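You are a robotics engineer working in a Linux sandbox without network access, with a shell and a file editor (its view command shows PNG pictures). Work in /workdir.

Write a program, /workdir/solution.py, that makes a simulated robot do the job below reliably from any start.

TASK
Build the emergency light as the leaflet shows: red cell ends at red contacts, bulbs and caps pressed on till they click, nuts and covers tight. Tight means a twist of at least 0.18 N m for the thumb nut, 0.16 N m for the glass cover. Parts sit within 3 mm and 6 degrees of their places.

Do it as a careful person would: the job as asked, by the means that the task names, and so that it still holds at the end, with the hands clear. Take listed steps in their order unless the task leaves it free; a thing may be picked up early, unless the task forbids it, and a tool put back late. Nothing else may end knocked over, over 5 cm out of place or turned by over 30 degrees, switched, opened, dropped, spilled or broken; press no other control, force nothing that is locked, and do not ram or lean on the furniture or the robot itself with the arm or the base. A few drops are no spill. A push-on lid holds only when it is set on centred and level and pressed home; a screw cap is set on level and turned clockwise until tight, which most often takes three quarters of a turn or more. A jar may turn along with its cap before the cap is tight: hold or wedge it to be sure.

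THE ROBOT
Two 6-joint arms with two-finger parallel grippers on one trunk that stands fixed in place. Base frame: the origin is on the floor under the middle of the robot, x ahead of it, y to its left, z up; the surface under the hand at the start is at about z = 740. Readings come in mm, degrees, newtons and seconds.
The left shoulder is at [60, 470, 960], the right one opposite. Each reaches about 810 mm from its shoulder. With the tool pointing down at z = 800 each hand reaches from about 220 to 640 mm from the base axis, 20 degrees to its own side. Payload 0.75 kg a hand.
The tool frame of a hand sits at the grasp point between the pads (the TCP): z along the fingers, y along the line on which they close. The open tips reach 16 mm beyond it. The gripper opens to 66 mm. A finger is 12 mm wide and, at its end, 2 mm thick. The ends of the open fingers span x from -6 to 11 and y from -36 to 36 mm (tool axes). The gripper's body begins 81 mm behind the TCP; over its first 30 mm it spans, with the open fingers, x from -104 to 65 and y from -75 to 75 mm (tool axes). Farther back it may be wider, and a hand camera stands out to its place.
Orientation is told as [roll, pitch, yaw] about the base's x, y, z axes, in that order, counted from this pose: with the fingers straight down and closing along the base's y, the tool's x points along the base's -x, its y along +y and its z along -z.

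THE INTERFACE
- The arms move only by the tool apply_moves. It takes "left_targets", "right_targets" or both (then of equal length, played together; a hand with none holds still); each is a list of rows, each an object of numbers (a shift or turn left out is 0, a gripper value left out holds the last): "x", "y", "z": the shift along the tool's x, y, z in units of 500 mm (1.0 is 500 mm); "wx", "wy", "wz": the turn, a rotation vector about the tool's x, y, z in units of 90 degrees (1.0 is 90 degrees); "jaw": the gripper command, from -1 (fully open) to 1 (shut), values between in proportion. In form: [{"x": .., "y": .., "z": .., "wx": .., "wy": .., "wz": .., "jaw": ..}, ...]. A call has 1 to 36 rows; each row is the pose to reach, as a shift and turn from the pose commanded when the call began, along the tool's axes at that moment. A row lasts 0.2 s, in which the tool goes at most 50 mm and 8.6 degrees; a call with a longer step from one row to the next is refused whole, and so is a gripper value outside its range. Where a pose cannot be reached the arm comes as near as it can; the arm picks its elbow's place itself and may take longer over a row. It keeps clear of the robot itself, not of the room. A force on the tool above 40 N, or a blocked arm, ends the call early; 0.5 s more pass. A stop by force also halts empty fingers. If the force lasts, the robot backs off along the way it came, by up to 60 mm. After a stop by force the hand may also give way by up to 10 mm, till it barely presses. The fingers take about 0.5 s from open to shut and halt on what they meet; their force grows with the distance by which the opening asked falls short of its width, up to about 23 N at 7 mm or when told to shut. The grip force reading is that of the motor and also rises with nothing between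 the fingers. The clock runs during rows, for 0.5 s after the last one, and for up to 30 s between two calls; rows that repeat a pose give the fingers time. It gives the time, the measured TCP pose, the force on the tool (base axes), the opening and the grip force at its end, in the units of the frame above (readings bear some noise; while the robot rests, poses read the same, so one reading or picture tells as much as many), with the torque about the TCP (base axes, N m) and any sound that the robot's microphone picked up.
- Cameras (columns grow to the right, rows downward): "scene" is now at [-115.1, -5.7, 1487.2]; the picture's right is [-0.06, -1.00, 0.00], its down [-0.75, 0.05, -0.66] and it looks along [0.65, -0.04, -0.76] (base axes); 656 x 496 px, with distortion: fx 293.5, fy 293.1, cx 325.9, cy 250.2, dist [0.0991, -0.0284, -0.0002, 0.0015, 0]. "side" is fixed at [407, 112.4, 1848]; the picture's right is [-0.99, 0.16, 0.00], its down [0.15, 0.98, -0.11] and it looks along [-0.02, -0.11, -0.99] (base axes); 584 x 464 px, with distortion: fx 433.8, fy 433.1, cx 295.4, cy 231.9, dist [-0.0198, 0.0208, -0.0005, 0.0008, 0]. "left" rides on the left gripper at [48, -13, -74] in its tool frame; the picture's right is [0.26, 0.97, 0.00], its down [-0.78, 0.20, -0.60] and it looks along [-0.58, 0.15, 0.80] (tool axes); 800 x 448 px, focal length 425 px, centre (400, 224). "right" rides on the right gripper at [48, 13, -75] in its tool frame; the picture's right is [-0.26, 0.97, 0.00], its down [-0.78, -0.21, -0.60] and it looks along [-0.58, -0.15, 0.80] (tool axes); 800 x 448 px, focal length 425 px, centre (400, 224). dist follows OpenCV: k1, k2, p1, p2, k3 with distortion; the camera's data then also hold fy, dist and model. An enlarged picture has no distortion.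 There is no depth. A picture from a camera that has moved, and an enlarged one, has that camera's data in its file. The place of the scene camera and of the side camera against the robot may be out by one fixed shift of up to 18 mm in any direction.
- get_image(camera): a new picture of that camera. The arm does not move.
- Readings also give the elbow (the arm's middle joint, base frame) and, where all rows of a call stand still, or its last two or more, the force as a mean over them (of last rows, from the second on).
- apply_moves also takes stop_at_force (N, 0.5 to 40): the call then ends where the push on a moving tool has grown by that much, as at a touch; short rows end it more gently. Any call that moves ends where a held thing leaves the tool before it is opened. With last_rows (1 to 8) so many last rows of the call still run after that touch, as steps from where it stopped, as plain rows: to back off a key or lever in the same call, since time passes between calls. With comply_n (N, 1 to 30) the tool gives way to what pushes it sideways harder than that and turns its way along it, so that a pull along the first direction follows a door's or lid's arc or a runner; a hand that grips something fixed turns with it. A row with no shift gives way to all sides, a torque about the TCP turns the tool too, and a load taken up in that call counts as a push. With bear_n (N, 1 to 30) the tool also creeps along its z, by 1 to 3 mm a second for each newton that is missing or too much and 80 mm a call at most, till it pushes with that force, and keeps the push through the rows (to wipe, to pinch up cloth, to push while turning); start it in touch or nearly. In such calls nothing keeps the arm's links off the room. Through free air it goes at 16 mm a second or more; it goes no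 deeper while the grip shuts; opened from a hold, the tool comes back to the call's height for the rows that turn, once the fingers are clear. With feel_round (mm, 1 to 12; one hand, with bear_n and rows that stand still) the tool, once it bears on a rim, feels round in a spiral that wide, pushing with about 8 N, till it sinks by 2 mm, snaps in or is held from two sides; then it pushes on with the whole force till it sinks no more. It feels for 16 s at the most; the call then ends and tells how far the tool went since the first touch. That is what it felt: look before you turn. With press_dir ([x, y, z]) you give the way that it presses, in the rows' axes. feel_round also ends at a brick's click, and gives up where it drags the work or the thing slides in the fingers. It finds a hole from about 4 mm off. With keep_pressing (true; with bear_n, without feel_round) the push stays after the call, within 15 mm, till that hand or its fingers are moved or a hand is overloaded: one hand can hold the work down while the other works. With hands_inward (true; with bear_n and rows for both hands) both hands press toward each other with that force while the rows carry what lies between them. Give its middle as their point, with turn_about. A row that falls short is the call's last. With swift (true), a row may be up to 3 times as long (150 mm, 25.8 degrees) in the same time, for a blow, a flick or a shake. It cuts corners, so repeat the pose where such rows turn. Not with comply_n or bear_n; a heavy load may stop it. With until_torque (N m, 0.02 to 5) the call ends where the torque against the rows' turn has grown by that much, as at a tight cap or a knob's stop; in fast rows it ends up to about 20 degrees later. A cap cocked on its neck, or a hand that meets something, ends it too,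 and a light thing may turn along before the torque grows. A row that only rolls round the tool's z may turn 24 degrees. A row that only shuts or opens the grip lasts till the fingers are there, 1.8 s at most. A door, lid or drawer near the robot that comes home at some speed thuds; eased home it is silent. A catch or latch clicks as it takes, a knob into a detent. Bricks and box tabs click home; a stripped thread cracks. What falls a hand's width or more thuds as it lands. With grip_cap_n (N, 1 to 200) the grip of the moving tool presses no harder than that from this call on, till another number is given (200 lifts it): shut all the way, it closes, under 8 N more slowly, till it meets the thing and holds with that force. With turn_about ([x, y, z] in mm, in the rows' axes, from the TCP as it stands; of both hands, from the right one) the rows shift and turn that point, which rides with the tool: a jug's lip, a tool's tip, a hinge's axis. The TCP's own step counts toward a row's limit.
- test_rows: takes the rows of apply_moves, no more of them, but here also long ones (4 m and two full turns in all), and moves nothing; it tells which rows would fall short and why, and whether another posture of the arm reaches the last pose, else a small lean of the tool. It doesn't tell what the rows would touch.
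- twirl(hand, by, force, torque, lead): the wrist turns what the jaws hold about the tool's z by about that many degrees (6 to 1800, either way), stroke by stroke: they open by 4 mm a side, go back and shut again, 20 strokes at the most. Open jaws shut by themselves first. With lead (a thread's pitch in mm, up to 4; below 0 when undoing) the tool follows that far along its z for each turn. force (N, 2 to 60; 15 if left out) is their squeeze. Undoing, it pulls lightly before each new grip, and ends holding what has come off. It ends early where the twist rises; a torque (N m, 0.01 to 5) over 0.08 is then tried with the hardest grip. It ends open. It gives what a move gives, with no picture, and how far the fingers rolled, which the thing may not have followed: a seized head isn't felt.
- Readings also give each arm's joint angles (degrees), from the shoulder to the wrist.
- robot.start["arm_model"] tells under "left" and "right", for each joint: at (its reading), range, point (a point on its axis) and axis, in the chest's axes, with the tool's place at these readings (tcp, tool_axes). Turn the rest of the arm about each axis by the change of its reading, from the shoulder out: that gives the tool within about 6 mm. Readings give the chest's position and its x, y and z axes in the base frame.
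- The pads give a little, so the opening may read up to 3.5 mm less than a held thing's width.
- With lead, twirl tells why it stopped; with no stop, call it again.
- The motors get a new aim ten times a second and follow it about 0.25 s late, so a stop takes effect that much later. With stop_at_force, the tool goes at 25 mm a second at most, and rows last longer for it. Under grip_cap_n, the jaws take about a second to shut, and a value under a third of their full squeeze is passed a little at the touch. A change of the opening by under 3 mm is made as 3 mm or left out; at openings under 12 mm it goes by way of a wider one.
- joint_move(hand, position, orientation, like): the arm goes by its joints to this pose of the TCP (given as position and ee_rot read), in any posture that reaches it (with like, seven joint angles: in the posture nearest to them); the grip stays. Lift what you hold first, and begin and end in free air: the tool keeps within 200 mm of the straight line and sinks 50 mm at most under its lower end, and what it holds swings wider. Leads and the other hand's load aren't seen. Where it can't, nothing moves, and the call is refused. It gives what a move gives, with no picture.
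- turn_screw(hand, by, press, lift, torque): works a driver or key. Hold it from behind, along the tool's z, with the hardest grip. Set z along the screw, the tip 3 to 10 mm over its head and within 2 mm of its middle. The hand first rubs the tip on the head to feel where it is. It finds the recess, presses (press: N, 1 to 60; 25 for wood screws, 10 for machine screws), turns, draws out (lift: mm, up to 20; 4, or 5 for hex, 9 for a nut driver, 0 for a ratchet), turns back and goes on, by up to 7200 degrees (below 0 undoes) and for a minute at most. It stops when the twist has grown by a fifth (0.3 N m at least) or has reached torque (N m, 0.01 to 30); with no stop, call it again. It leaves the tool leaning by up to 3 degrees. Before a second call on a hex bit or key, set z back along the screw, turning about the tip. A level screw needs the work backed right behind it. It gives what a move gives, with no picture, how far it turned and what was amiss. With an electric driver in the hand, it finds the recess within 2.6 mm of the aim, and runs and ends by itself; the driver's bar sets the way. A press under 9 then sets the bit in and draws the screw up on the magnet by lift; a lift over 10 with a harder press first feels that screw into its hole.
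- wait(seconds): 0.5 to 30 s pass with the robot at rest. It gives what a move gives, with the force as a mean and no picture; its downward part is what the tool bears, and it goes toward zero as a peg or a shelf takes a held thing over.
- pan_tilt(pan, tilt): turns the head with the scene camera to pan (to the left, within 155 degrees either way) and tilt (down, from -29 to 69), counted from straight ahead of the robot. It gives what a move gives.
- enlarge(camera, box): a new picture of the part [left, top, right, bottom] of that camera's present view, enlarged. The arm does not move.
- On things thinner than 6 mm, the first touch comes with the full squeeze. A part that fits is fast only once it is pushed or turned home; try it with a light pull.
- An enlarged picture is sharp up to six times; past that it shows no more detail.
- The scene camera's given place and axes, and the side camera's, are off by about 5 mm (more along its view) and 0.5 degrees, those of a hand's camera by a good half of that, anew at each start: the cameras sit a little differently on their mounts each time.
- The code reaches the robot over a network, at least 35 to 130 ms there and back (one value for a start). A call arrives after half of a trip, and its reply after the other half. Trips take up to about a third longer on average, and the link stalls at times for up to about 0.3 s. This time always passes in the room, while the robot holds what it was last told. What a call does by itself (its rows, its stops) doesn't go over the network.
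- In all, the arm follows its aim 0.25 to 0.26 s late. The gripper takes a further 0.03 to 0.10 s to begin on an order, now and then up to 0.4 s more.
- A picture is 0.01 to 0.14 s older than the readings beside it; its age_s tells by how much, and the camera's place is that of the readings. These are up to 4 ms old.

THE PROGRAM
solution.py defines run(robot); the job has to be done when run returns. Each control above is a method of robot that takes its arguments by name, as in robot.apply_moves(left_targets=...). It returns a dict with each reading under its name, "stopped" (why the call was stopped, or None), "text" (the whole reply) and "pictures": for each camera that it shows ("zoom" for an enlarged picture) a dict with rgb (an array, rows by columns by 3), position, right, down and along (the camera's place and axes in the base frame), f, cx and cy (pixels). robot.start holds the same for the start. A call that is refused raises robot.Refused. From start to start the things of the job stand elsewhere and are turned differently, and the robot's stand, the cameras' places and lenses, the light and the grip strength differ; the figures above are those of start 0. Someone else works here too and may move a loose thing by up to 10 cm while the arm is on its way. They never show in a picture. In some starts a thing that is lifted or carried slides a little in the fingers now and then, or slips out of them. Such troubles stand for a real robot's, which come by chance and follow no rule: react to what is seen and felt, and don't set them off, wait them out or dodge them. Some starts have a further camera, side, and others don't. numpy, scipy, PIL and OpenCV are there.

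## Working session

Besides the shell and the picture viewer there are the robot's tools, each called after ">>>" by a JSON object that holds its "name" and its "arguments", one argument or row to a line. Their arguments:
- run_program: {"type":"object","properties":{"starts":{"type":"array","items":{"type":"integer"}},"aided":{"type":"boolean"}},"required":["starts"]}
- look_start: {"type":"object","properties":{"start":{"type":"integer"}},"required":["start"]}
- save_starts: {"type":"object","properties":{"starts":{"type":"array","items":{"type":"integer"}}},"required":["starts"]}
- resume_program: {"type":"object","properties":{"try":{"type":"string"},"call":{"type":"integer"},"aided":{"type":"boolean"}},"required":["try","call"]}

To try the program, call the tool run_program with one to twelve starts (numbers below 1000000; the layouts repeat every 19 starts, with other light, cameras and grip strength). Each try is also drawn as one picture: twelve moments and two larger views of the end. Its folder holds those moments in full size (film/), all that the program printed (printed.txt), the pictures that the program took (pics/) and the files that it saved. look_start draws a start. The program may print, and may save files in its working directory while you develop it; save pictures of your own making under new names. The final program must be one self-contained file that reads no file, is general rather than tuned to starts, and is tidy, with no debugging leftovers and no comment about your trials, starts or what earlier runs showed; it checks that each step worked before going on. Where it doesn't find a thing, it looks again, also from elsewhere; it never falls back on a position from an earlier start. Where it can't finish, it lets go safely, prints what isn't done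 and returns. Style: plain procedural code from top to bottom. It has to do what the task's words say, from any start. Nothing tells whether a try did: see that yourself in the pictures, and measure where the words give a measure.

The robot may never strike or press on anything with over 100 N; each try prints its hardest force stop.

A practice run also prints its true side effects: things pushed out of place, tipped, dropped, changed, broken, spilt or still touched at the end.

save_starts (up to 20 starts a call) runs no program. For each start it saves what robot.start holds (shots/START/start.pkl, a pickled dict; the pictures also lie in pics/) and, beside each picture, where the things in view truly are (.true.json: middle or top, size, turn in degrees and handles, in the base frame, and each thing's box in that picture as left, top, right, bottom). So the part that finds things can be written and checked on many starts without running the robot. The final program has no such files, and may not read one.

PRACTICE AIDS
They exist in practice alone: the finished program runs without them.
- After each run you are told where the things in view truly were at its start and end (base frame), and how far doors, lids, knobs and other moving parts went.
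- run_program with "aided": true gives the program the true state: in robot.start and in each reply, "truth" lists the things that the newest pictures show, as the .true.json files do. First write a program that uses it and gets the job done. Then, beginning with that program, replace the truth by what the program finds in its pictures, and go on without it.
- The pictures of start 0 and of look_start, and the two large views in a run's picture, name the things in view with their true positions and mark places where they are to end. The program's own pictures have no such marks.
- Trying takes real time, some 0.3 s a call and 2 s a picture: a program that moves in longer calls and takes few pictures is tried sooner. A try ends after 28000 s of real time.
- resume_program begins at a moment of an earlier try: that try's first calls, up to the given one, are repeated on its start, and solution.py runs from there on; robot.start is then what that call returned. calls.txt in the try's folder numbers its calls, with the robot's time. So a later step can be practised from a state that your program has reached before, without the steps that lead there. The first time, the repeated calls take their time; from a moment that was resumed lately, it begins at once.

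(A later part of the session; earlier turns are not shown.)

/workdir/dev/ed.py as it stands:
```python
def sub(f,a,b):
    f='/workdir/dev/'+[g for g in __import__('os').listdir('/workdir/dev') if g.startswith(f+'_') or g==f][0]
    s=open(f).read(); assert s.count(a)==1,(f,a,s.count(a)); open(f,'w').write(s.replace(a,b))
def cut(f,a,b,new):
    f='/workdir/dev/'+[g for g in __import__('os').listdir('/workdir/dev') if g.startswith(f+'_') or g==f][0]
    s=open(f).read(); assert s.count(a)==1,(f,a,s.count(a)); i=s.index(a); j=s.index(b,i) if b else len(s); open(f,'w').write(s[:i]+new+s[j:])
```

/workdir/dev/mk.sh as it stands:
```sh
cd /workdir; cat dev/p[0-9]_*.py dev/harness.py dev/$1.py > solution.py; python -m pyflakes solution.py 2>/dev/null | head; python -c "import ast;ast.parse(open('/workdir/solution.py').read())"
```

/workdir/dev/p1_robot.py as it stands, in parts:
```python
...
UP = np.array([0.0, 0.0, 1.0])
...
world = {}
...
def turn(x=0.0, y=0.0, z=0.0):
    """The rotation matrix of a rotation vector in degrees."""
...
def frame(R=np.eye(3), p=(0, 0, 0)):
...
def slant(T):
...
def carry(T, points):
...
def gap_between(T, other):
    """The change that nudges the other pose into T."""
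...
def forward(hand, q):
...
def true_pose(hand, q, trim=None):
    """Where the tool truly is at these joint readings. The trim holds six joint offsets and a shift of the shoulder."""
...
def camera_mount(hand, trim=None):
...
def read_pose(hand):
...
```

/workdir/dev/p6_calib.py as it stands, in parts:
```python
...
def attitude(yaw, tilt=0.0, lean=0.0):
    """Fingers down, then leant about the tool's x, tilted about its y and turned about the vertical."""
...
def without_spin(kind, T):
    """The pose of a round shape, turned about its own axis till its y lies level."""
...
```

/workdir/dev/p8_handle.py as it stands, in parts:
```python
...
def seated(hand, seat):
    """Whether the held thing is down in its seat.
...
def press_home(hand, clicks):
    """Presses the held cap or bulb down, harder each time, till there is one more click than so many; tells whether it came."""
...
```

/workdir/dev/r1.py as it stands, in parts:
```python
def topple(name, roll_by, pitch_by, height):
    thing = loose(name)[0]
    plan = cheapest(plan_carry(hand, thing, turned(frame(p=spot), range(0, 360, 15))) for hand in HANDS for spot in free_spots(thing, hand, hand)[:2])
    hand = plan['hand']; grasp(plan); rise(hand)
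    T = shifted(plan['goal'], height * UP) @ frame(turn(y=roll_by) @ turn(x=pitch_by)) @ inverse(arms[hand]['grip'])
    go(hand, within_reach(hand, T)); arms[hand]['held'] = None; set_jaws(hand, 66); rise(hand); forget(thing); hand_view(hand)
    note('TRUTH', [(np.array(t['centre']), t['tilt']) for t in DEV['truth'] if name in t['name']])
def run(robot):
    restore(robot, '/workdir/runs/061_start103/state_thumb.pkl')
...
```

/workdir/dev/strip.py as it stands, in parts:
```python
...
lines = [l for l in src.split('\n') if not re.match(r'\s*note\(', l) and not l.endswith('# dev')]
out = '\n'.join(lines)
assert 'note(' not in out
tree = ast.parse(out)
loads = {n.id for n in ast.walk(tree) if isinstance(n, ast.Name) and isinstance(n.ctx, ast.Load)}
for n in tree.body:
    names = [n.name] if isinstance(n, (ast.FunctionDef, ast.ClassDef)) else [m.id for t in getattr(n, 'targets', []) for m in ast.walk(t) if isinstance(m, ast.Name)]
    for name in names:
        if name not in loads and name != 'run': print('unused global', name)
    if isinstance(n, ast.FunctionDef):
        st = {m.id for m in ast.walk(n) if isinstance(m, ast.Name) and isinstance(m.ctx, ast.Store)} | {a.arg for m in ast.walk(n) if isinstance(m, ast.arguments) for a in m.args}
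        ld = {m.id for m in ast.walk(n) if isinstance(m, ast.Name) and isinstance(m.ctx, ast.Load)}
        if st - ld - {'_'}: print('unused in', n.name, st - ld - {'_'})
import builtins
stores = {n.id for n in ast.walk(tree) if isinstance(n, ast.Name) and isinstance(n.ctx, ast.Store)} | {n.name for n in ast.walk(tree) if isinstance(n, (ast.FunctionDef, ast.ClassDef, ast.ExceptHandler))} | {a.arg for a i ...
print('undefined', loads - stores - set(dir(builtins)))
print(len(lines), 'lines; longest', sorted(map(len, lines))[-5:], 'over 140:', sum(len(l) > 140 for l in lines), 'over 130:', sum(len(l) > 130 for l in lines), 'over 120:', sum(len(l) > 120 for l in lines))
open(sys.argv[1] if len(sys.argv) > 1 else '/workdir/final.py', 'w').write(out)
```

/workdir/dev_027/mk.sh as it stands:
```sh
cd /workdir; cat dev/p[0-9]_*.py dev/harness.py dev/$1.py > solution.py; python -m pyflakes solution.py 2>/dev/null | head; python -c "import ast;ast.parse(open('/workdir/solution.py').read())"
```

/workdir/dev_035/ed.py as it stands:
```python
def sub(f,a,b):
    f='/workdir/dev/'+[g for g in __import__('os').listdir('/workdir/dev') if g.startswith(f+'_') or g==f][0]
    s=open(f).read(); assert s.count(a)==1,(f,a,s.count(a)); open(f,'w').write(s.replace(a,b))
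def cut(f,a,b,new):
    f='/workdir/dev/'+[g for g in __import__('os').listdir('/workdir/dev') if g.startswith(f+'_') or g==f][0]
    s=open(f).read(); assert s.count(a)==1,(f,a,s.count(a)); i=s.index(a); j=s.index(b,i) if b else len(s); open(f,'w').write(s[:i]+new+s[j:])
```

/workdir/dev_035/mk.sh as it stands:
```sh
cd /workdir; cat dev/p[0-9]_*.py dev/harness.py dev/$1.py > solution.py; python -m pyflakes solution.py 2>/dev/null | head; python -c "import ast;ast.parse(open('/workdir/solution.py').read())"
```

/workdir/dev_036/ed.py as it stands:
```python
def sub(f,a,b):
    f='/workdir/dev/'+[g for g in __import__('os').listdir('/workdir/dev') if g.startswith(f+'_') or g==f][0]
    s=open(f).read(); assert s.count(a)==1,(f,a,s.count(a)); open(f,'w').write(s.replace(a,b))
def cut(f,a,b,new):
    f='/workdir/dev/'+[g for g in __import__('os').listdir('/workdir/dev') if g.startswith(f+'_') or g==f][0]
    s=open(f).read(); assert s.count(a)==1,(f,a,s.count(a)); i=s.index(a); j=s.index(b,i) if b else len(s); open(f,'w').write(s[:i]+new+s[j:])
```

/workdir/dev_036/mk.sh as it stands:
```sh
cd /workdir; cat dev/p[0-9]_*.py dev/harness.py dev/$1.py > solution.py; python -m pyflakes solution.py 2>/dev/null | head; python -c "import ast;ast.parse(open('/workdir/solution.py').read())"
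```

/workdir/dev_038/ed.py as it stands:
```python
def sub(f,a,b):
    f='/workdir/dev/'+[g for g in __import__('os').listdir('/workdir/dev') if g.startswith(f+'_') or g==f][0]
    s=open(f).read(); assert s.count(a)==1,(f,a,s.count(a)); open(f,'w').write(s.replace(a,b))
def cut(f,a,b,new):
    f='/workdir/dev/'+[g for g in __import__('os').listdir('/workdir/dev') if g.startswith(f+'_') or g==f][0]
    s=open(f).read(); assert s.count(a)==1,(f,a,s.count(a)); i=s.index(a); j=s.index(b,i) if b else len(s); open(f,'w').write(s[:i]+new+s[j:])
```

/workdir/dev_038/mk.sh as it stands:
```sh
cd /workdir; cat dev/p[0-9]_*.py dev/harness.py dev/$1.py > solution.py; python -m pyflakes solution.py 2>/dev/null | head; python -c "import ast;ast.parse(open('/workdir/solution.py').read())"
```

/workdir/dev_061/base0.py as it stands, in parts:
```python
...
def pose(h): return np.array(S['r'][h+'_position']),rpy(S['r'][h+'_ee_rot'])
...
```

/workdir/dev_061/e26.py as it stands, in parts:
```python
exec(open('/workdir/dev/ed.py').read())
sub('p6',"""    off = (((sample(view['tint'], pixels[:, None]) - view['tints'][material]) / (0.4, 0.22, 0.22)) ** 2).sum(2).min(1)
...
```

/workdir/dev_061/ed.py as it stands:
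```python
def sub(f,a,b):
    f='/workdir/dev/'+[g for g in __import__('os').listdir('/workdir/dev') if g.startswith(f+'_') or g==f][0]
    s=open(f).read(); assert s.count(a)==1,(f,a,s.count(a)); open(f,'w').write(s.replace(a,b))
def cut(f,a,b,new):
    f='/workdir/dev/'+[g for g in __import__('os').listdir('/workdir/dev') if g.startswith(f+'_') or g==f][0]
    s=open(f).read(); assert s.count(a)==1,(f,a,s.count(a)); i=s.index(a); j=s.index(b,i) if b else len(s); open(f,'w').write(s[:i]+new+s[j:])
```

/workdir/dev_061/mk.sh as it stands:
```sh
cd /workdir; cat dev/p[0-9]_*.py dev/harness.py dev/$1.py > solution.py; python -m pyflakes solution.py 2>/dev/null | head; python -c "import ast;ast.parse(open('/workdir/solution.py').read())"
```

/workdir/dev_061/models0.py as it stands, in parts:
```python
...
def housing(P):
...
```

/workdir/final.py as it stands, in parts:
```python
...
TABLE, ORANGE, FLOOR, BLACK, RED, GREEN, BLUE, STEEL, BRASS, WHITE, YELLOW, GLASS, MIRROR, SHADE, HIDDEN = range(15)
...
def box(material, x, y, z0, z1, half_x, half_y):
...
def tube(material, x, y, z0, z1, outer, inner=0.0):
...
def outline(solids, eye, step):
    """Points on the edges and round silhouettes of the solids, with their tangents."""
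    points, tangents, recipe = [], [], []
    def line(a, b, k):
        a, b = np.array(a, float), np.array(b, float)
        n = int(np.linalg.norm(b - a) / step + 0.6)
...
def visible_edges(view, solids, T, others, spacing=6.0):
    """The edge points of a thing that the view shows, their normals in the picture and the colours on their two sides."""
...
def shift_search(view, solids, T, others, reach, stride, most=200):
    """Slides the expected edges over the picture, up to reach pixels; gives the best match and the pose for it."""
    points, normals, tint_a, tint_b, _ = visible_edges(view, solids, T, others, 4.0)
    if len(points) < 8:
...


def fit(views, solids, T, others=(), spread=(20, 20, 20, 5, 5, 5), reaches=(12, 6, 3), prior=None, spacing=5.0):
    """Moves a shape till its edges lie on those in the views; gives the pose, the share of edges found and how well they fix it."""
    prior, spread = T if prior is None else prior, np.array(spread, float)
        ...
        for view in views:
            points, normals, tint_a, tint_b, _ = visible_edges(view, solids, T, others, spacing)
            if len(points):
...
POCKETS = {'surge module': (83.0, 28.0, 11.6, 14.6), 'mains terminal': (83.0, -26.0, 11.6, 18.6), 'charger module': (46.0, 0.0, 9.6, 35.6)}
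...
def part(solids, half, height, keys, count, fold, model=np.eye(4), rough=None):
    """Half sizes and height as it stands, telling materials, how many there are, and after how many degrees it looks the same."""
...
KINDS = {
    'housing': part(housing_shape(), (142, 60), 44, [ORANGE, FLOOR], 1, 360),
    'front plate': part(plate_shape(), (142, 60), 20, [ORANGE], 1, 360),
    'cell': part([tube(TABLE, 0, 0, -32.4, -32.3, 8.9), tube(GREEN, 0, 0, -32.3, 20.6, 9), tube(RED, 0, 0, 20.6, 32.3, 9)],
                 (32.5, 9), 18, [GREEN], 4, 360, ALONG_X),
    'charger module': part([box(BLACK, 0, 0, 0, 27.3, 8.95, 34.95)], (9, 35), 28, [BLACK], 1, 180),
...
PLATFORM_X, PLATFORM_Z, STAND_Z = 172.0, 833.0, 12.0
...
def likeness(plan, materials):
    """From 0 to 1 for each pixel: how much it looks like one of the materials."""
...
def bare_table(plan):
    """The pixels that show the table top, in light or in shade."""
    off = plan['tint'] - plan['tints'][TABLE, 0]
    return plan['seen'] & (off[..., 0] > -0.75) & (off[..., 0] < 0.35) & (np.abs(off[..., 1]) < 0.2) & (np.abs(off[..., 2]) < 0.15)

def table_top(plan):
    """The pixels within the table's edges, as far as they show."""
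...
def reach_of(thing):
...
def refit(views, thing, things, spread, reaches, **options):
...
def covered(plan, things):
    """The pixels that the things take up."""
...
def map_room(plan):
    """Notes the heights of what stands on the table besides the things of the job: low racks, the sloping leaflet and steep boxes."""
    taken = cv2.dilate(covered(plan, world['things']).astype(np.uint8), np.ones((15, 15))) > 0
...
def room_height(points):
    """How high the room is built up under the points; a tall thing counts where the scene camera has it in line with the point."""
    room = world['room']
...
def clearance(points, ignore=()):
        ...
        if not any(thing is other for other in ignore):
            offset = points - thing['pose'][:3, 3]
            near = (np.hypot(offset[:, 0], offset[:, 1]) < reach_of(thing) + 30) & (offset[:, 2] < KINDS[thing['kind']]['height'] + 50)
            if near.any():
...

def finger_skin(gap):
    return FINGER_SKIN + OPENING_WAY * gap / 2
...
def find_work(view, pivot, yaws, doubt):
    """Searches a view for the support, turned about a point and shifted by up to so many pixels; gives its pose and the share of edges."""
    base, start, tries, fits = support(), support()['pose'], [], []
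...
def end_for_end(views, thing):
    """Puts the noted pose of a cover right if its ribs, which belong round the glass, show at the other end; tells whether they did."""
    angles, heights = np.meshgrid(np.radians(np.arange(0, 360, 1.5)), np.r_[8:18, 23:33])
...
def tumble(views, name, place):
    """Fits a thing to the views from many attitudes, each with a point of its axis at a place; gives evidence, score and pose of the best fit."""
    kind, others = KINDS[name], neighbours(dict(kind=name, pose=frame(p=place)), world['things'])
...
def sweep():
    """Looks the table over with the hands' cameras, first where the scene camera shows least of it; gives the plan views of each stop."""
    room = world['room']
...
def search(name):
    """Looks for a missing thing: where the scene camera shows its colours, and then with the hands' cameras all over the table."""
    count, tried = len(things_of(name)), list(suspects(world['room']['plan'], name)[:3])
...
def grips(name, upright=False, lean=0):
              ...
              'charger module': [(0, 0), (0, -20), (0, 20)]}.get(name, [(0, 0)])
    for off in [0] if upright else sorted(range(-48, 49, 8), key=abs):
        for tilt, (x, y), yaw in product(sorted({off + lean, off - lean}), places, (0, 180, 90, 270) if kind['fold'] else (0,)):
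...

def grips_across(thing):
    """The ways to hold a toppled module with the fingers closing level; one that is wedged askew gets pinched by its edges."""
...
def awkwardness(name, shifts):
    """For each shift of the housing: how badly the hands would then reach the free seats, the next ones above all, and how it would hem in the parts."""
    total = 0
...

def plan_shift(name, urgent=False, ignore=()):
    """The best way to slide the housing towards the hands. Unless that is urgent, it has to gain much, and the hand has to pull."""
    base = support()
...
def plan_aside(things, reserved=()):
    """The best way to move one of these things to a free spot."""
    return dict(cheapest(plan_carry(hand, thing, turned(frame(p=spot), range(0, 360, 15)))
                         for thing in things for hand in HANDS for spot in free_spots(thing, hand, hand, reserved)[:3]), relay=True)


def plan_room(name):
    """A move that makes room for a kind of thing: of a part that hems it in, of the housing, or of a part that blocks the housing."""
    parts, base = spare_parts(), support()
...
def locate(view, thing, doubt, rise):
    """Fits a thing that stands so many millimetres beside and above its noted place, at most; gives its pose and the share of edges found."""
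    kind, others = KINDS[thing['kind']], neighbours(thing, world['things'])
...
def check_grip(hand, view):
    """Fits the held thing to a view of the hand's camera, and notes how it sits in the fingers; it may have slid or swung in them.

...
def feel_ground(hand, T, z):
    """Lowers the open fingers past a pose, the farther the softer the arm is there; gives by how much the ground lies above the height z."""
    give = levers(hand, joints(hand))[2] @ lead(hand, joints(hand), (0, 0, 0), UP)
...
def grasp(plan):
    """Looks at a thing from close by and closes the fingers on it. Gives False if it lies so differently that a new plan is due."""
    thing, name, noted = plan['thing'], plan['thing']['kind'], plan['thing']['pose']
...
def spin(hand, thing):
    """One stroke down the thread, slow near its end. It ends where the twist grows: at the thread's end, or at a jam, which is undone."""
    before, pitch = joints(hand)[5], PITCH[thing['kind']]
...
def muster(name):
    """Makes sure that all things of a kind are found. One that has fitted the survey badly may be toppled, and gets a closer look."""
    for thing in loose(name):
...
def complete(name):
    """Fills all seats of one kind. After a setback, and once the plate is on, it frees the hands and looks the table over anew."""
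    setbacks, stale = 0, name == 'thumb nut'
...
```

```bash
cd /workdir && python - <<'E'
exec(open('/workdir/dev/ed.py').read())
for p,a,b in [
('p2','Moves a shape till its edges lie on those in the views; gives the pose, the share of edges found and how well they fix it.','Moves a shape till its edges lie on those in the views; gives the pose, the share of edges found and their firmness.'),
('p5','Notes the heights of what stands on the table besides the things of the job: low racks, the sloping leaflet and steep boxes.','Notes the heights of what else stands on the table: low racks, the sloping leaflet and steep boxes.'),
('p5','How high the room is built up under the points; a tall thing counts where the scene camera has it in line with the point.','How high the room is built up under the points; a tall thing counts where the scene camera sees it behind the point.'),
('p6','Searches a view for the support, turned about a point and shifted by up to so many pixels; gives its pose and the share of edges.','Searches a view for the support, turned about a point and off by up to so many pixels; gives pose and share of edges.'),
('p6','Puts the noted pose of a cover right if its ribs, which belong round the glass, show at the other end; tells whether they did.','Turns the noted pose of a cover over if its ribs, which belong round the glass, show at the foot; tells if they did.'),
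('p6','Fits a thing to the views from many attitudes, each with a point of its axis at a place; gives evidence, score and pose of the best fit.','Fits a thing from many attitudes, each with a point of its axis at a place; gives the best evidence, score and pose.'),
('p6',"Looks the table over with the hands' cameras, first where the scene camera shows least of it; gives the plan views of each stop.","Looks the table over with the hands' cameras, first where the scene camera shows least; gives each stop's plan views."),
('p6',"Looks for a missing thing: where the scene camera shows its colours, and then with the hands' cameras all over the table.","Looks for a missing thing: where the scene camera shows its colours, then with the hands' cameras all over the table."),
('p7','For each shift of the housing: how badly the hands would then reach the free seats, the next ones above all, and how it would hem in the parts.','For each shift of the housing: how badly the hands would reach the free seats, and how it would hem in the parts.'),
('p7','The best way to slide the housing towards the hands. Unless that is urgent, it has to gain much, and the hand has to pull.','The best way to slide the housing towards the hands. Unless urgent, it has to gain much, and the hand has to pull.'),
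('p7','A move that makes room for a kind of thing: of a part that hems it in, of the housing, or of a part that blocks the housing.','A move that makes room for a kind of thing: of a part that hems it in, of the housing, or of a part in its way.'),
('p8','Fits a thing that stands so many millimetres beside and above its noted place, at most; gives its pose and the share of edges found.','Fits a thing that is at most so many millimetres beside and above its noted place; gives pose and share of edges.'),
('p8',"Fits the held thing to a view of the hand's camera, and notes how it sits in the fingers; it may have slid or swung in them.","Fits the held thing to the hand's view, and notes how it sits in the fingers; it may have slid or swung in them."),
('p8','Lowers the open fingers past a pose, the farther the softer the arm is there; gives by how much the ground lies above the height z.','Lowers the open fingers past a pose, the farther the softer the arm is; gives how far above the height z they land.'),
('p8','Looks at a thing from close by and closes the fingers on it. Gives False if it lies so differently that a new plan is due.','Looks at a thing from close by and closes the fingers on it. Gives False if it lies so that a new plan is due.'),
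('p8',"One stroke down the thread, slow near its end. It ends where the twist grows: at the thread's end, or at a jam, which is undone.","One stroke down the thread, slow near its end. It stops where the twist grows: at the end, or at a jam, which is undone."),
('p9','Makes sure that all things of a kind are found. One that has fitted the survey badly may be toppled, and gets a closer look.','Makes sure that all things of a kind are found. One that fits the survey badly may be toppled, and gets a closer look.'),
('p9','Fills all seats of one kind. After a setback, and once the plate is on, it frees the hands and looks the table over anew.','Fills all seats of one kind. After a setback, and once the plate is on, it frees the hands and surveys the table anew.'),
]: sub(p,a,b)
s=open('dev/strip.py').read()
s=s.replace("out = '\\n'.join(lines)\n",'''out = '\\n'.join(lines)
import io, tokenize
LIMIT = 130
def wrap_once(text):
    rows = text.split('\\n'); stack = []; cands = {}; prev = None
    for t in tokenize.generate_tokens(io.StringIO(text).readline):
        r, c = t.start
        if stack and len(rows[r - 1]) > LIMIT and prev is not None and prev.end[0] == r and prev.end[1] < c:
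            rank = 0 if t.string in ('for', 'if') and prev.string not in ('(', '[') else 0.3 if prev.string == ',' else 0.5 if t.string in ('and', 'or', 'else') else 1 if t.string in '+-*&|' and t.type == tokenize.OP else None
            col = stack[-1]
            if rank is not None and prev.end[1] <= LIMIT and col + len(rows[r - 1]) - c <= LIMIT and c - col > 8:
                cands.setdefault(r, []).append((len(stack) + rank + abs(len(rows[r - 1]) - c - 45) / 150, c, col))
        if t.type == tokenize.OP and t.string in '([{': stack.append(c + 1)
        elif t.type == tokenize.OP and t.string in ')]}': stack.pop()
        prev = t
    for r in sorted(cands, reverse=True):
        _, c, col = min(cands[r]); rows[r - 1] = rows[r - 1][:c].rstrip() + '\\n' + ' ' * col + rows[r - 1][c:]
    return '\\n'.join(rows)
wrapped = wrap_once(out)
assert ast.dump(ast.parse(wrapped)) == ast.dump(ast.parse(out))
if '-v' in sys.argv:
    import difflib
    print('\\n'.join(l[1:] for l in difflib.unified_diff(out.split('\\n'), wrapped.split('\\n'), n=0, lineterm='') if l.startswith('+')))
out = wrapped; lines = out.split('\\n')
for l in lines:
    if len(l) > LIMIT: print('LONG', l)
''').replace("open(sys.argv[1] if len(sys.argv) > 1 else '/workdir/final.py', 'w')","open('/workdir/final.py', 'w')")
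open('dev/strip.py','w').write(s)
E
python dev/strip.py -v | cut -c1-175
```

```text
++ 
    q = [-s * swing, lean, bend, -s * np.arctan2(M[1, 2], M[0, 2]), np.arccos(np.clip(M[2, 2], -1, 1)),
         -s * np.arctan2(M[2, 1], -M[2, 0])]
        arms[hand]['q'] = q + np.linalg.solve(J.T @ J + np.eye(6),
                                              J.T @ (gap_between(read_pose(hand), forward(hand, q)) * weight))
        for joint, q in ((lead, first + step * i + (np.eye(6)[lead] - np.eye(6)[4]) * step[lead]),
                         (3 - lead, first + step * (i + 1))):
    world.update(robot=robot, scene=robot.start['pictures']['scene'], scene_shift=np.zeros(3), things=[],
                 clicks=0, slides=[], misses=[], failed=[])
        arms[hand].update(trim=np.zeros(15), mount=inverse(read_pose(hand)) @ camera_pose(picture),
                          aim=resting_aim(hand), held=None)
        inside = (edge[:, 0] * offset[..., 1] - edge[:, 1] * offset[..., 0] > -view['margin']
                  * np.linalg.norm(edge, axis=1)).all(1)
    return points[keep], normals[keep], view['tints'][material[2], side[2]][keep], view['tints'][material[3],
                                                                                                 side[3]][keep], recipe[keep]
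            T = nudged(T, -np.linalg.solve(firmness + np.diag(spread ** -2),
                                           J.T * weight @ miss + gap_between(T, prior) / spread ** 2))
POCKETS = {'surge module': (83.0, 28.0, 11.6, 14.6), 'mains terminal': (83.0, -26.0, 11.6, 18.6),
           'charger module': (46.0, 0.0, 9.6, 35.6)}
    solids = [box(ORANGE, 0, 0, 0, PLATE_Z, 115, 60), box(ORANGE, 0, 0, PLATE_Z, BLOCK_Z, 12, 28),
              box(RED, 0, -42.2, PLATE_Z, PLATE_Z + 0.1, 15, 6)]
    return dict(solids=np.array(solids, float), rough=np.array(rough or solids, float), half=half, height=height,
                keys=keys, count=count, fold=fold, model=model)
    'mains terminal': part([box(WHITE, 0, 0, 0, 17.9, 10.9, 17.9)] + [tube(BRASS, x, y, 17.9, 18.6, 3.2)
                                                                      for x in (-5, 5) for y in (-11, 0, 11)],
    'thumb nut': part([tube(BRASS, 0, 0, z0, z1, radius, 3.7)
                       for z0, z1, radius in ((13, 23.5, 12.55), (2.5, 13, 7.3), (0, 2.5, 8.9))]
                       ((0, 11.7, 7.8), (11.7, 13.5, 7.1), (13.5, 15.1, 5.9), (15.1, 16.1, 4.4), (16.1, 16.8, 2.5))] + CAP_HOLE,
                      (7.8, 7.8), 17, [GREEN], 1, 0),
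    'reflector': part([tube(MIRROR, 0, 0, 0, 33.9, 20.8, 19.9), tube(SHADE, 0, 0, 0, 33.9, 19.9, 18.95),
                       tube(STEEL, 0, 0, 33.9, 34, 20.8, 18.95),
                      (20.5, 20.5), 34, [SHADE, BLACK], 2, 0,
                      rough=[tube(TABLE, 0, 0, 0, 33.9, 19.4), tube(SHADE, 0, 0, 33.9, 34, 19.4)]),
    'glass cover': part([tube(BLACK, 0, 0, 0, 20, 28.0, 24.2), tube(BLACK, 0, 0, 20, 39.9, 28.4, 23.2),
                         tube(GLASS, 0, 0, 39.9, 40, 23.9),
FINGER = (np.array([(x, y, 16) for x in (-3.3, 8.5) for y in (0, 2)] + [(x, y, -55) for x in (-16.5, 26) for y in (0.5, 27)],
                   float),
    nearest = max(low[0], eye[0] + (PLATFORM_X + 3 - eye[0]) * f / max(eye[2] - PLATFORM_Z, 1)
                  if eye[0] < PLATFORM_X else PLATFORM_X)
    return plan['seen'] & (off[..., 0] >
                           -0.75) & (off[..., 0] < 0.35) & (np.abs(off[..., 1]) < 0.2) & (np.abs(off[..., 2]) < 0.15)
    own = likeness(plan, kind['keys']) * (table_top(plan)
                                          & ~bare) * (cv2.dilate(covered(plan, known).astype(np.uint8), np.ones((3, 3))) == 0)
    density, surround = (cv2.GaussianBlur(own.astype(np.float32), (0, 0), width, borderType=cv2.BORDER_CONSTANT)
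                         for width in (spot, min(2.5 * spot, 80)))
        tries = [shift_search(plan, *body(guess, True), others, *((72, 6.0, 140) if large else (12 + 0.25 * wide, 2.0, 70)))
                 for guess in guesses]
            thing['pose'], thing['score'] = refit([plan], thing, known, (30, 30, 30, 0.3, 0.3, 8)
                                                  if large else (9, 9, 0.5, 0.3, 0.3, 8),
        wanted = [name for name in group
                  if name in names and sum(thing['kind'] == name for thing in known) < KINDS[name]['count']]
        views.append(make_view(picture['rgb'], shifted(camera_pose(picture), world['scene_shift']), picture['f'],
                               (picture['cx'] - 0.5, picture['cy'] - 0.5)))
            near = (np.hypot(offset[:, 0], offset[:, 1]) < reach_of(thing)
                    + 30) & (offset[:, 2] < KINDS[thing['kind']]['height'] + 50)
FINGER_SKIN, OPENING_WAY = np.array([[((-3.2 - 0.36 * b) * (1 - u) + (8.5 + 0.27 * b) * u, s * v * (2 + 0.35 * b), 16 - b),
                                      (0, s, 0)]
                                     for b in (0, 4, 9, 14, 20, 27, 35, 45, 57, 69) for u in (0, 0.5, 1)
                                     for v in (0, 1) for s in (-1, 1)]).swapaxes(0, 1)
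BODY_SKIN = np.array([(x, y, z) for xs, ys,
                      zs in (((-22, 22), np.linspace(-76, 76, 9), (-64, -92)), ((38, 52, 66), (-27, 0, 27), (-70, -97)),
                                                   ((-55, -82, -106, -124), (-28, 0, 28), (-99, -140)),
                                                   ((-38, 38), (-38, 38), (-130, -190)))
                      for rise, back in ((35, 0), (70, 0), (70, 70), (120, 130))
                      for poses in ([middle], [start, T], [start, middle, T])]
        return trims, [nudged(T, common + (4 * x, 4 * y, 0, 0, 0, yaw))
                       for T, (x, y, yaw) in zip(guesses, values[33:].reshape(-1, 3))]
        return np.concatenate([weights @ gap_between(true_pose(hand, q, trims[hand]) @ camera_mount(hand, trims[hand]) @ seen,
                                                     poses[number])
        pose, better = max((find_work(plan, base['pose'][:3, 3], range(-60, 61, 5), doubt) for doubt in (45, 110)),
                           key=lambda found: found[1])
        explained = likeness(plan, [material]) * cv2.resize(cv2.dilate((expected == material).astype(np.float32),
                                                                       np.ones((3, 3))), size)
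            explained = explained * np.clip((plan['tint'][..., 1] - np.median(plan['tint'][explained > 0.8, 1]) + 0.11) / 0.06,
                                            0, 1)
    inner, outer = (cv2.GaussianBlur(own.astype(np.float32), (0, 0), min(share * min(KINDS[name]['half']), 60))
                    for share in (0.7, 2))
        shade = np.where(facing & ((owner == 0) & (material != HIDDEN)).reshape(facing.shape),
                         sample(view['tint'], pixels)[..., 0], np.nan)
    return frame(turn(z=np.degrees(np.arctan2(T[1, 2], T[0, 2]))) @ turn(y=slant(T)),
                 T[:3, 3]) if kind['solids'][:, 0].all() else T
    fits = [fit(views, solids, frame(R, place - R @ point), others, spread, (20, 14, 9, 5), spacing=7.0)
            for R in postures(name) for point in points]
            poses.append((1.15, without_spin(kind, fit(views, solids, rest, others,
                                                       (9, 9, 2, 0.4, 0.4, 20), (7, 4, 3), spacing=3.0)[0])))
            found.append((likelihood * np.sqrt([len(visible_edges(view, solids, T, others)[0]) for view in views]) @ scores,
                          np.mean(scores), T))
                yield dict(cost=(off / 20) ** 2 + abs(off) / 40 + (abs(x) / 100 if name == 'housing' else np.hypot(x, y) / 6),
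                           width=width,
                yield dict(cost=abs(tilt) / 30 + back / 2, width=width,
                           pose=inverse(pose) @ frame(R, middle - R @ (PAD + back * UP)))
    apart = [(np.linalg.norm((carry(T, PAD) - carry(other, PAD))[:2]), np.sum(T[:3, :3] * other[:3, :3]))
             for other in world['failed']]
    return stretch + 4 * abs(T[2, 1]) + abs(q[3]) / 60 + max(q[4] - 105, 28 - q[4],
                                                             0) / 12 + (q[5] / 150) ** 2 + near_trunk + tried
    for cost, T, gap in sorted(((cost + strain(hand, T, reach_of(thing) > 100), T, gap) for cost, T, gap in options),
                               key=lambda option: option[0]):
    return room['table'][pixels_at(room['plan'],
                                   carry(thing['pose'], [(x, y, 0) for x in (-8, 0, 8) for y in (-across, across)]))].mean() < 0.4
        return best_stance(hand, thing,
                           [(0, T @ grip['pose'], min(grip['width'] + 14, 66)) for T in alike(thing['kind'], thing['pose'])])
    most = {'cell': 50, 'charger module': 40, 'front plate': 0, 'housing': 0}.get(thing['kind'],
                                                                                  20) * int(slant(thing['pose']) < 30)
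    for grip in grips_across(thing) if thing['kind'] in POCKETS and slant(thing['pose']) > 9 else grips(thing['kind'],
                                                                                                        upright, lean):
                best = dict(cost=grip['cost'] + place_cost + pick_cost, hand=hand, thing=thing,
                            width=grip['width'], grip=grip['pose'],
    cost += np.maximum(30 - spare, 0) / 15 + np.maximum(300 - spots[:, 0],
                                                        0) / 40 + np.linalg.norm(spots - thing['pose'][:3, 3], axis=1) / 2000
    picks = [(least_cost(name, lambda grip: pick_stance(hand, thing, grip)), hand, thing)
             for hand in HANDS for thing in loose(name)]
    pairs = sorted(((cost + places[taker], giver, taker, thing) for cost, giver, thing in picks for taker in HANDS),
                   key=lambda pair: pair[0])
                best = cheapest([best, dict(plan, cost=plan['cost'] + 8
                                            + plan_carry(hand, dict(thing, pose=tipped), upright)['cost'])])
    rim = np.array([(x, y) for x in np.linspace(-115, 115, 24) for y in (-60, 60)] + [(x, y) for x in (-115, 115)
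                                                                                      for y in np.linspace(-60, 60, 13)]
    return all(clearance(carry(seat_pose(np.eye(4)), [(x, y, z) for x, y in rim + margin * np.sign(rim) for z in (5, 14)]) + way,
                         [*built(), *ignore]) > 4
    shifts = np.array([(x, y, 0) for x in range(-160, 41, 10) for y in range(-240, 241, 10)
                       if np.hypot(x, y) > (24 if urgent else 35)])
                         for thing in things for hand in HANDS for spot in free_spots(thing, hand, hand, reserved)[:3]),
                relay=True)
    blocking = [thing for thing in parts
                if 'shift' in plan and not slides_freely(plan['shift'], [other for other in parts if other is not thing])]
SLIPS = [(across, 0) for across in (0, -3.5, 3.5, -7, 7)] + [(across, swing)
                                                             for swing in (9, -9, 18, -18, 27, -27) for across in (0, -4, 4)]
    tries = [shift_search(view, kind['solids'], T @ kind['model'], others, reach, reach / 16)
             for T in turned(thing['pose'], yaws)]
        T, quality, _ = fit([dict(view, plain=0.6)], kind['solids'], start, others,
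                            (8, 8, 0.4 * rise, 0.5, 0.5, 8), (12, 8, 5, 3))
    spread, reaches = ((3, 2, 3, 3, 5, 3), (30, 20, 12, 8, 5, 3)) if reach_of(thing) > 100 else ((3, 1.5, 3, 1.5, 2.5, 1.5),
                                                                                                 (12, 8, 5, 3))
            fits.append((quality - 0.02 * np.linalg.norm(change[:3]) - 0.004 * np.linalg.norm(change[3:]),
                         quality, T @ inverse(model)))
        pose, quality = max((pose, quality), find_work(view, tool(hand)[:3, 3], range(-20, 21, 4), 50),
                            key=lambda found: found[1])
        if world['clicks'] > clicks and name in CLICKING or seated(hand, seat) and (name not in CLICKING
                                                                                    or press_home(hand, clicks)):
LONG             width, R, pad = widths[yaw % 180 == 0], attitude(yaw, tilt), PAD * (not upright, 1, 1) + 2.5 * UP * (lean > 0 and max(kind['half']) < 10)
LONG     A cell that lies deep in the fingers has to drop the last bit. A module, whose height is gauged afterwards, gets more benefit of
undefined set()
2295 lines; longest [130, 130, 130, 132, 149] over 140: 1 over 130: 2 over 120: 107
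```

```bash
cd /workdir && python - <<'E'
exec(open('/workdir/dev/ed.py').read())
def line(p, start, new):
    import glob
    f=glob.glob(f'/workdir/dev/{p}_*.py')[0]; L=open(f).read().split('\n')
    idx=[i for i,l in enumerate(L) if l.strip().startswith(start)]
    assert len(idx)==1,(p,start,idx)
    ind=L[idx[0]][:len(L[idx[0]])-len(L[idx[0]].lstrip())]
    L[idx[0]]='\n'.join(ind+x for x in new.split('\n')); open(f,'w').write('\n'.join(L))
line('p1',"arms[hand]['q'] = q + np.linalg.solve","miss = gap_between(read_pose(hand), forward(hand, q)) * weight\narms[hand]['q'] = q + np.linalg.solve(J.T @ J + np.eye(6), J.T @ miss)")
line('p2',"inside = (edge[:, 0] * offset","inward = edge[:, 0] * offset[..., 1] - edge[:, 1] * offset[..., 0]\ninside = (inward > -view['margin'] * np.linalg.norm(edge, axis=1)).all(1)")
line('p2',"return points[keep], normals[keep], view","tint_a, tint_b = view['tints'][material[2:], side[2:]]\nreturn points[keep], normals[keep], tint_a[keep], tint_b[keep]")
sub('p2',"points, normals, tint_a, tint_b, _ = visible_edges(view, solids, T, others, 4.0)","points, normals, tint_a, tint_b = visible_edges(view, solids, T, others, 4.0)")
sub('p2',"points, normals, tint_a, tint_b, _ = visible_edges(view, solids, T, others, spacing)","points, normals, tint_a, tint_b = visible_edges(view, solids, T, others, spacing)")
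line('p3',"'mains terminal': part([box(WHITE","'mains terminal': part([box(WHITE, 0, 0, 0, 17.9, 10.9, 17.9)]\n                       + [tube(BRASS, x, y, 17.9, 18.6, 3.2) for x in (-5, 5) for y in (-11, 0, 11)],")
line('p3',"FINGER = (np.array(","FINGER = (np.array([(x, y, 16) for x in (-3.3, 8.5) for y in (0, 2)]\n                   + [(x, y, -55) for x in (-16.5, 26) for y in (0.5, 27)], float),")
line('p4',"nearest = max(low[0], eye[0]","shadow = (PLATFORM_X + 3 - eye[0]) * f / max(eye[2] - PLATFORM_Z, 1)\nnearest = max(low[0], eye[0] + shadow if eye[0] < PLATFORM_X else PLATFORM_X)")
sub('p4',"""    off = plan['tint'] - plan['tints'][TABLE, 0]
    return plan['seen'] & (off[..., 0] > -0.75) & (off[..., 0] < 0.35) & (np.abs(off[..., 1]) < 0.2) & (np.abs(off[..., 2]) < 0.15)""",
"""    light, red, green = np.moveaxis(plan['tint'] - plan['tints'][TABLE, 0], -1, 0)
    return plan['seen'] & (light > -0.75) & (light < 0.35) & (np.abs(red) < 0.2) & (np.abs(green) < 0.15)""")
line('p4',"own = likeness(plan, kind['keys']) * (table_top","free = cv2.dilate(covered(plan, known).astype(np.uint8), np.ones((3, 3))) == 0\nown = likeness(plan, kind['keys']) * (table_top(plan) & ~bare & free)")
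sub('p4',"""            thing['pose'], thing['score'] = refit([plan], thing, known, (30, 30, 30, 0.3, 0.3, 8) if large else (9, 9, 0.5, 0.3, 0.3, 8),
                                                  (10, 7, 5, 3) if large else (4, 3), spacing=4.0 if large else 2.5)""",
"""            spread, reaches = ((30, 30, 30, 0.3, 0.3, 8), (10, 7, 5, 3)) if large else ((9, 9, 0.5, 0.3, 0.3, 8), (4, 3))
            thing['pose'], thing['score'] = refit([plan], thing, known, spread, reaches, spacing=4.0 if large else 2.5)""")
sub('p5',"""            offset = points - thing['pose'][:3, 3]
            near = (np.hypot(offset[:, 0], offset[:, 1]) < reach_of(thing) + 30) & (offset[:, 2] < KINDS[thing['kind']]['height'] + 50)""",
"""            x, y, z = (points - thing['pose'][:3, 3]).T
            near = (np.hypot(x, y) < reach_of(thing) + 30) & (z < KINDS[thing['kind']]['height'] + 50)""")
cut('p5',"FINGER_SKIN, OPENING_WAY =","def finger_skin","""FINGER_SKIN, OPENING_WAY = np.array([
    [((-3.2 - 0.36 * b) * (1 - u) + (8.5 + 0.27 * b) * u, s * v * (2 + 0.35 * b), 16 - b), (0, s, 0)]
    for b in (0, 4, 9, 14, 20, 27, 35, 45, 57, 69) for u in (0, 0.5, 1) for v in (0, 1) for s in (-1, 1)]).swapaxes(0, 1)
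# The rail of the fingers, the camera, the block behind the hand and the wrist.
BODY_SKIN = np.array([*product((-22, 22), np.linspace(-76, 76, 9), (-64, -92)),
                      *product((38, 52, 66), (-27, 0, 27), (-70, -97)),
                      *product((-55, -82, -106, -124), (-28, 0, 28), (-99, -140)),
                      *product((-38, 38), (-38, 38), (-130, -190))], float)


""")
sub('p6',"""        return np.concatenate([weights @ gap_between(true_pose(hand, q, trims[hand]) @ camera_mount(hand, trims[hand]) @ seen, poses[number])
                               for hand, q, number, seen, weights in sightings] + [values])""",
"""        cameras = [true_pose(hand, q, trims[hand]) @ camera_mount(hand, trims[hand]) for hand, q, *_ in sightings]
        return np.concatenate([weights @ gap_between(camera @ seen, poses[number])
                               for camera, (*_, number, seen, weights) in zip(cameras, sightings)] + [values])""")
line('p6',"explained = likeness(plan, [material]) * cv2.resize","due = cv2.dilate((expected == material).astype(np.float32), np.ones((3, 3)))\nexplained = likeness(plan, [material]) * cv2.resize(due, size)")
line('p6',"explained = explained * np.clip(","redness = plan['tint'][..., 1] - np.median(plan['tint'][explained > 0.8, 1])\nexplained = explained * np.clip((redness + 0.11) / 0.06, 0, 1)")
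line('p6',"return frame(turn(z=np.degrees(np.arctan2(T[1, 2]","R = turn(z=np.degrees(np.arctan2(T[1, 2], T[0, 2]))) @ turn(y=slant(T))\nreturn frame(R, T[:3, 3]) if kind['solids'][:, 0].all() else T")
line('p6',"poses.append((1.15, without_spin","rest = fit(views, solids, rest, others, (9, 9, 2, 0.4, 0.4, 20), (7, 4, 3), spacing=3.0)[0]\nposes.append((1.15, without_spin(kind, rest)))")
line('p6',"found.append((likelihood * np.sqrt","edges = [len(visible_edges(view, solids, T, others)[0]) for view in views]\nfound.append((likelihood * np.sqrt(edges) @ scores, np.mean(scores), T))")
cut('p7',"    for off in [0] if upright","def grips_across","""    pad = PAD * (not upright, 1, 1) + 2.5 * UP * (lean > 0 and max(kind['half']) < 10)
    for off in [0] if upright else sorted(range(-48, 49, 8), key=abs):
        for tilt, (x, y), yaw in product(sorted({off + lean, off - lean}), places, (0, 180, 90, 270) if kind['fold'] else (0,)):
            width, R = widths[yaw % 180 == 0], attitude(yaw, tilt)
            z = GRIP_HEIGHT[name] + 0.04 * min(abs(tilt), 180 - abs(tilt))
            cost = (off / 20) ** 2 + abs(off) / 40 + (abs(x) / 100 if name == 'housing' else np.hypot(x, y) / 6)
            if width < 60:
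                yield dict(cost=cost, width=width, pose=frame(R, (x, y, z if abs(tilt) < 100 else kind['height'] - z) - R @ pad))


""")
line('p7',"return stretch + 4 * abs(T[2, 1])","wrist = abs(q[3]) / 60 + max(q[4] - 105, 28 - q[4], 0) / 12 + (q[5] / 150) ** 2\nreturn stretch + 4 * abs(T[2, 1]) + wrist + near_trunk + tried")
line('p7',"return room['table'][pixels_at","beside = carry(thing['pose'], list(product((-8, 0, 8), (-across, across), (0,))))\nreturn room['table'][pixels_at(room['plan'], beside)].mean() < 0.4")
line('p7',"return best_stance(hand, thing, [(0, T @ grip['pose'], min(grip['width'] + 14, 66))","gap = min(grip['width'] + 14, 66)\nreturn best_stance(hand, thing, [(0, T @ grip['pose'], gap) for T in alike(thing['kind'], thing['pose'])])")
line('p7',"most = {'cell': 50","most = {'cell': 50, 'charger module': 40, 'front plate': 0, 'housing': 0}.get(thing['kind'], 20)\nmost *= int(slant(thing['pose']) < 30)")
line('p7',"for grip in grips_across(thing) if","toppled = thing['kind'] in POCKETS and slant(thing['pose']) > 9\nfor grip in grips_across(thing) if toppled else grips(thing['kind'], upright, lean):")
sub('p7',"""hand=hand, thing=thing, width=grip['width'], grip=grip['pose'],
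                            pick=pick,""","""hand=hand, thing=thing, width=grip['width'],
                            grip=grip['pose'], pick=pick,""")
line('p7',"cost += np.maximum(30 - spare, 0)","cost += np.maximum(30 - spare, 0) / 15 + np.maximum(300 - spots[:, 0], 0) / 40\ncost += np.linalg.norm(spots - thing['pose'][:3, 3], axis=1) / 2000")
line('p7',"best = cheapest([best, dict(plan, cost=plan['cost'] + 8","onward = plan_carry(hand, dict(thing, pose=tipped), upright)['cost']\nbest = cheapest([best, dict(plan, cost=plan['cost'] + 8 + onward)])")
sub('p7',"""    rim = np.array([(x, y) for x in np.linspace(-115, 115, 24) for y in (-60, 60)] + [(x, y) for x in (-115, 115) for y in np.linspace(-60, 60, 13)]
                   + [(x, y) for x in (-142, -128, 128, 142) for y in (-12, 0, 12)])""","""    rim = np.array([*product(np.linspace(-115, 115, 24), (-60, 60)), *product((-115, 115), np.linspace(-60, 60, 13)),
                    *product((-142, -128, 128, 142), (-12, 0, 12))])""")
cut('p7',"    return all(clearance(carry(seat_pose(np.eye(4)), [(x, y, z)","def plan_shift","""    for way, margin in ends + ways:
        points = carry(seat_pose(np.eye(4)), [(x, y, z) for x, y in rim + margin * np.sign(rim) for z in (5, 14)])
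        if clearance(points + way, [*built(), *ignore]) <= 4:
            return False
    return True


""")
cut('p7',"    return dict(cheapest(plan_carry(hand, thing, turned(frame(p=spot), range(0, 360, 15)))\n","def plan_room","""    plan = cheapest(plan_carry(hand, thing, turned(frame(p=spot), range(0, 360, 15)))
                    for thing in things for hand in HANDS for spot in free_spots(thing, hand, hand, reserved)[:3])
    return dict(plan, relay=True)


""")
line('p8',"SLIPS = [(across, 0)","SLIPS = [(across, 0) for across in (0, -3.5, 3.5, -7, 7)]\nSLIPS += [(across, swing) for swing in (9, -9, 18, -18, 27, -27) for across in (0, -4, 4)]")
line('p8',"spread, reaches = ((3, 2, 3, 3, 5, 3)","large = reach_of(thing) > 100\nspread, reaches = ((3, 2, 3, 3, 5, 3), (30, 20, 12, 8, 5, 3)) if large else ((3, 1.5, 3, 1.5, 2.5, 1.5), (12, 8, 5, 3))")
line('p8',"if world['clicks'] > clicks and name in CLICKING or seated","if name in CLICKING and world['clicks'] > clicks:\n    return\nif seated(hand, seat) and (name not in CLICKING or press_home(hand, clicks)):")
sub('p8',"""A module, whose height is gauged afterwards, gets more benefit of
    the doubt with each try.""","""A module, whose height is gauged afterwards, gets more
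    benefit of the doubt with each try.""")
sub('p2',"""    points, tangents, recipe = [], [], []
    def line""","""    points, tangents, recipe = [], [], []

    def line""")
E
grep -n "visible_edges" dev/p[0-9]_*.py | cut -c1-140; python dev/strip.py -v | cut -c1-135 | tail -75
```

```text
dev/p2_vision.py:137:def visible_edges(view, solids, T, others, spacing=6.0):
dev/p2_vision.py:197:    points, normals, tint_a, tint_b = visible_edges(view, solids, T, others, 4.0)
dev/p2_vision.py:217:            points, normals, tint_a, tint_b = visible_edges(view, solids, T, others, spacing)
dev/p6_calib.py:312:            edges = [len(visible_edges(view, solids, T, others)[0]) for view in views]
++ 
    q = [-s * swing, lean, bend, -s * np.arctan2(M[1, 2], M[0, 2]), np.arccos(np.clip(M[2, 2], -1, 1)),
         -s * np.arctan2(M[2, 1], -M[2, 0])]
        for joint, q in ((lead, first + step * i + (np.eye(6)[lead] - np.eye(6)[4]) * step[lead]),
                         (3 - lead, first + step * (i + 1))):
    world.update(robot=robot, scene=robot.start['pictures']['scene'], scene_shift=np.zeros(3), things=[],
                 clicks=0, slides=[], misses=[], failed=[])
        arms[hand].update(trim=np.zeros(15), mount=inverse(read_pose(hand)) @ camera_pose(picture),
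                          aim=resting_aim(hand), held=None)
            T = nudged(T, -np.linalg.solve(firmness + np.diag(spread ** -2),
                                           J.T * weight @ miss + gap_between(T, prior) / spread ** 2))
POCKETS = {'surge module': (83.0, 28.0, 11.6, 14.6), 'mains terminal': (83.0, -26.0, 11.6, 18.6),
           'charger module': (46.0, 0.0, 9.6, 35.6)}
    solids = [box(ORANGE, 0, 0, 0, PLATE_Z, 115, 60), box(ORANGE, 0, 0, PLATE_Z, BLOCK_Z, 12, 28),
              box(RED, 0, -42.2, PLATE_Z, PLATE_Z + 0.1, 15, 6)]
    return dict(solids=np.array(solids, float), rough=np.array(rough or solids, float), half=half, height=height,
                keys=keys, count=count, fold=fold, model=model)
    'thumb nut': part([tube(BRASS, 0, 0, z0, z1, radius, 3.7)
                       for z0, z1, radius in ((13, 23.5, 12.55), (2.5, 13, 7.3), (0, 2.5, 8.9))]
                       ((0, 11.7, 7.8), (11.7, 13.5, 7.1), (13.5, 15.1, 5.9), (15.1, 16.1, 4.4), (16.1, 16.8, 2.5))] + CAP_HOLE,
                      (7.8, 7.8), 17, [GREEN], 1, 0),
    'reflector': part([tube(MIRROR, 0, 0, 0, 33.9, 20.8, 19.9), tube(SHADE, 0, 0, 0, 33.9, 19.9, 18.95),
                       tube(STEEL, 0, 0, 33.9, 34, 20.8, 18.95),
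                      (20.5, 20.5), 34, [SHADE, BLACK], 2, 0,
                      rough=[tube(TABLE, 0, 0, 0, 33.9, 19.4), tube(SHADE, 0, 0, 33.9, 34, 19.4)]),
    'glass cover': part([tube(BLACK, 0, 0, 0, 20, 28.0, 24.2), tube(BLACK, 0, 0, 20, 39.9, 28.4, 23.2),
                         tube(GLASS, 0, 0, 39.9, 40, 23.9),
    density, surround = (cv2.GaussianBlur(own.astype(np.float32), (0, 0), width, borderType=cv2.BORDER_CONSTANT)
                         for width in (spot, min(2.5 * spot, 80)))
        tries = [shift_search(plan, *body(guess, True), others, *((72, 6.0, 140) if large else (12 + 0.25 * wide, 2.0, 70)))
                 for guess in guesses]
        wanted = [name for name in group
                  if name in names and sum(thing['kind'] == name for thing in known) < KINDS[name]['count']]
        views.append(make_view(picture['rgb'], shifted(camera_pose(picture), world['scene_shift']), picture['f'],
                               (picture['cx'] - 0.5, picture['cy'] - 0.5)))
                      for rise, back in ((35, 0), (70, 0), (70, 70), (120, 130))
                      for poses in ([middle], [start, T], [start, middle, T])]
        return trims, [nudged(T, common + (4 * x, 4 * y, 0, 0, 0, yaw))
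                       for T, (x, y, yaw) in zip(guesses, values[33:].reshape(-1, 3))]
        pose, better = max((find_work(plan, base['pose'][:3, 3], range(-60, 61, 5), doubt) for doubt in (45, 110)),
                           key=lambda found: found[1])
    inner, outer = (cv2.GaussianBlur(own.astype(np.float32), (0, 0), min(share * min(KINDS[name]['half']), 60))
                    for share in (0.7, 2))
        shade = np.where(facing & ((owner == 0) & (material != HIDDEN)).reshape(facing.shape),
                         sample(view['tint'], pixels)[..., 0], np.nan)
    fits = [fit(views, solids, frame(R, place - R @ point), others, spread, (20, 14, 9, 5), spacing=7.0)
            for R in postures(name) for point in points]
                yield dict(cost=abs(tilt) / 30 + back / 2, width=width,
                           pose=inverse(pose) @ frame(R, middle - R @ (PAD + back * UP)))
    apart = [(np.linalg.norm((carry(T, PAD) - carry(other, PAD))[:2]), np.sum(T[:3, :3] * other[:3, :3]))
             for other in world['failed']]
    for cost, T, gap in sorted(((cost + strain(hand, T, reach_of(thing) > 100), T, gap) for cost, T, gap in options),
                               key=lambda option: option[0]):
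    picks = [(least_cost(name, lambda grip: pick_stance(hand, thing, grip)), hand, thing)
             for hand in HANDS for thing in loose(name)]
    pairs = sorted(((cost + places[taker], giver, taker, thing) for cost, giver, thing in picks for taker in HANDS),
                   key=lambda pair: pair[0])
    shifts = np.array([(x, y, 0) for x in range(-160, 41, 10) for y in range(-240, 241, 10)
                       if np.hypot(x, y) > (24 if urgent else 35)])
    blocking = [thing for thing in parts
                if 'shift' in plan and not slides_freely(plan['shift'], [other for other in parts if other is not thing])]
    tries = [shift_search(view, kind['solids'], T @ kind['model'], others, reach, reach / 16)
             for T in turned(thing['pose'], yaws)]
        T, quality, _ = fit([dict(view, plain=0.6)], kind['solids'], start, others,
                            (8, 8, 0.4 * rise, 0.5, 0.5, 8), (12, 8, 5, 3))
            fits.append((quality - 0.02 * np.linalg.norm(change[:3]) - 0.004 * np.linalg.norm(change[3:]),
                         quality, T @ inverse(model)))
        pose, quality = max((pose, quality), find_work(view, tool(hand)[:3, 3], range(-20, 21, 4), 50),
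                            key=lambda found: found[1])
undefined set()
2292 lines; longest [129, 130, 130, 130, 130] over 140: 0 over 130: 0 over 120: 96
```

```bash
cd /workdir && sh dev/mk.sh full; df -h /workdir | tail -1
```

```text
/dev/vda        252G   24G   58G  29% /
```

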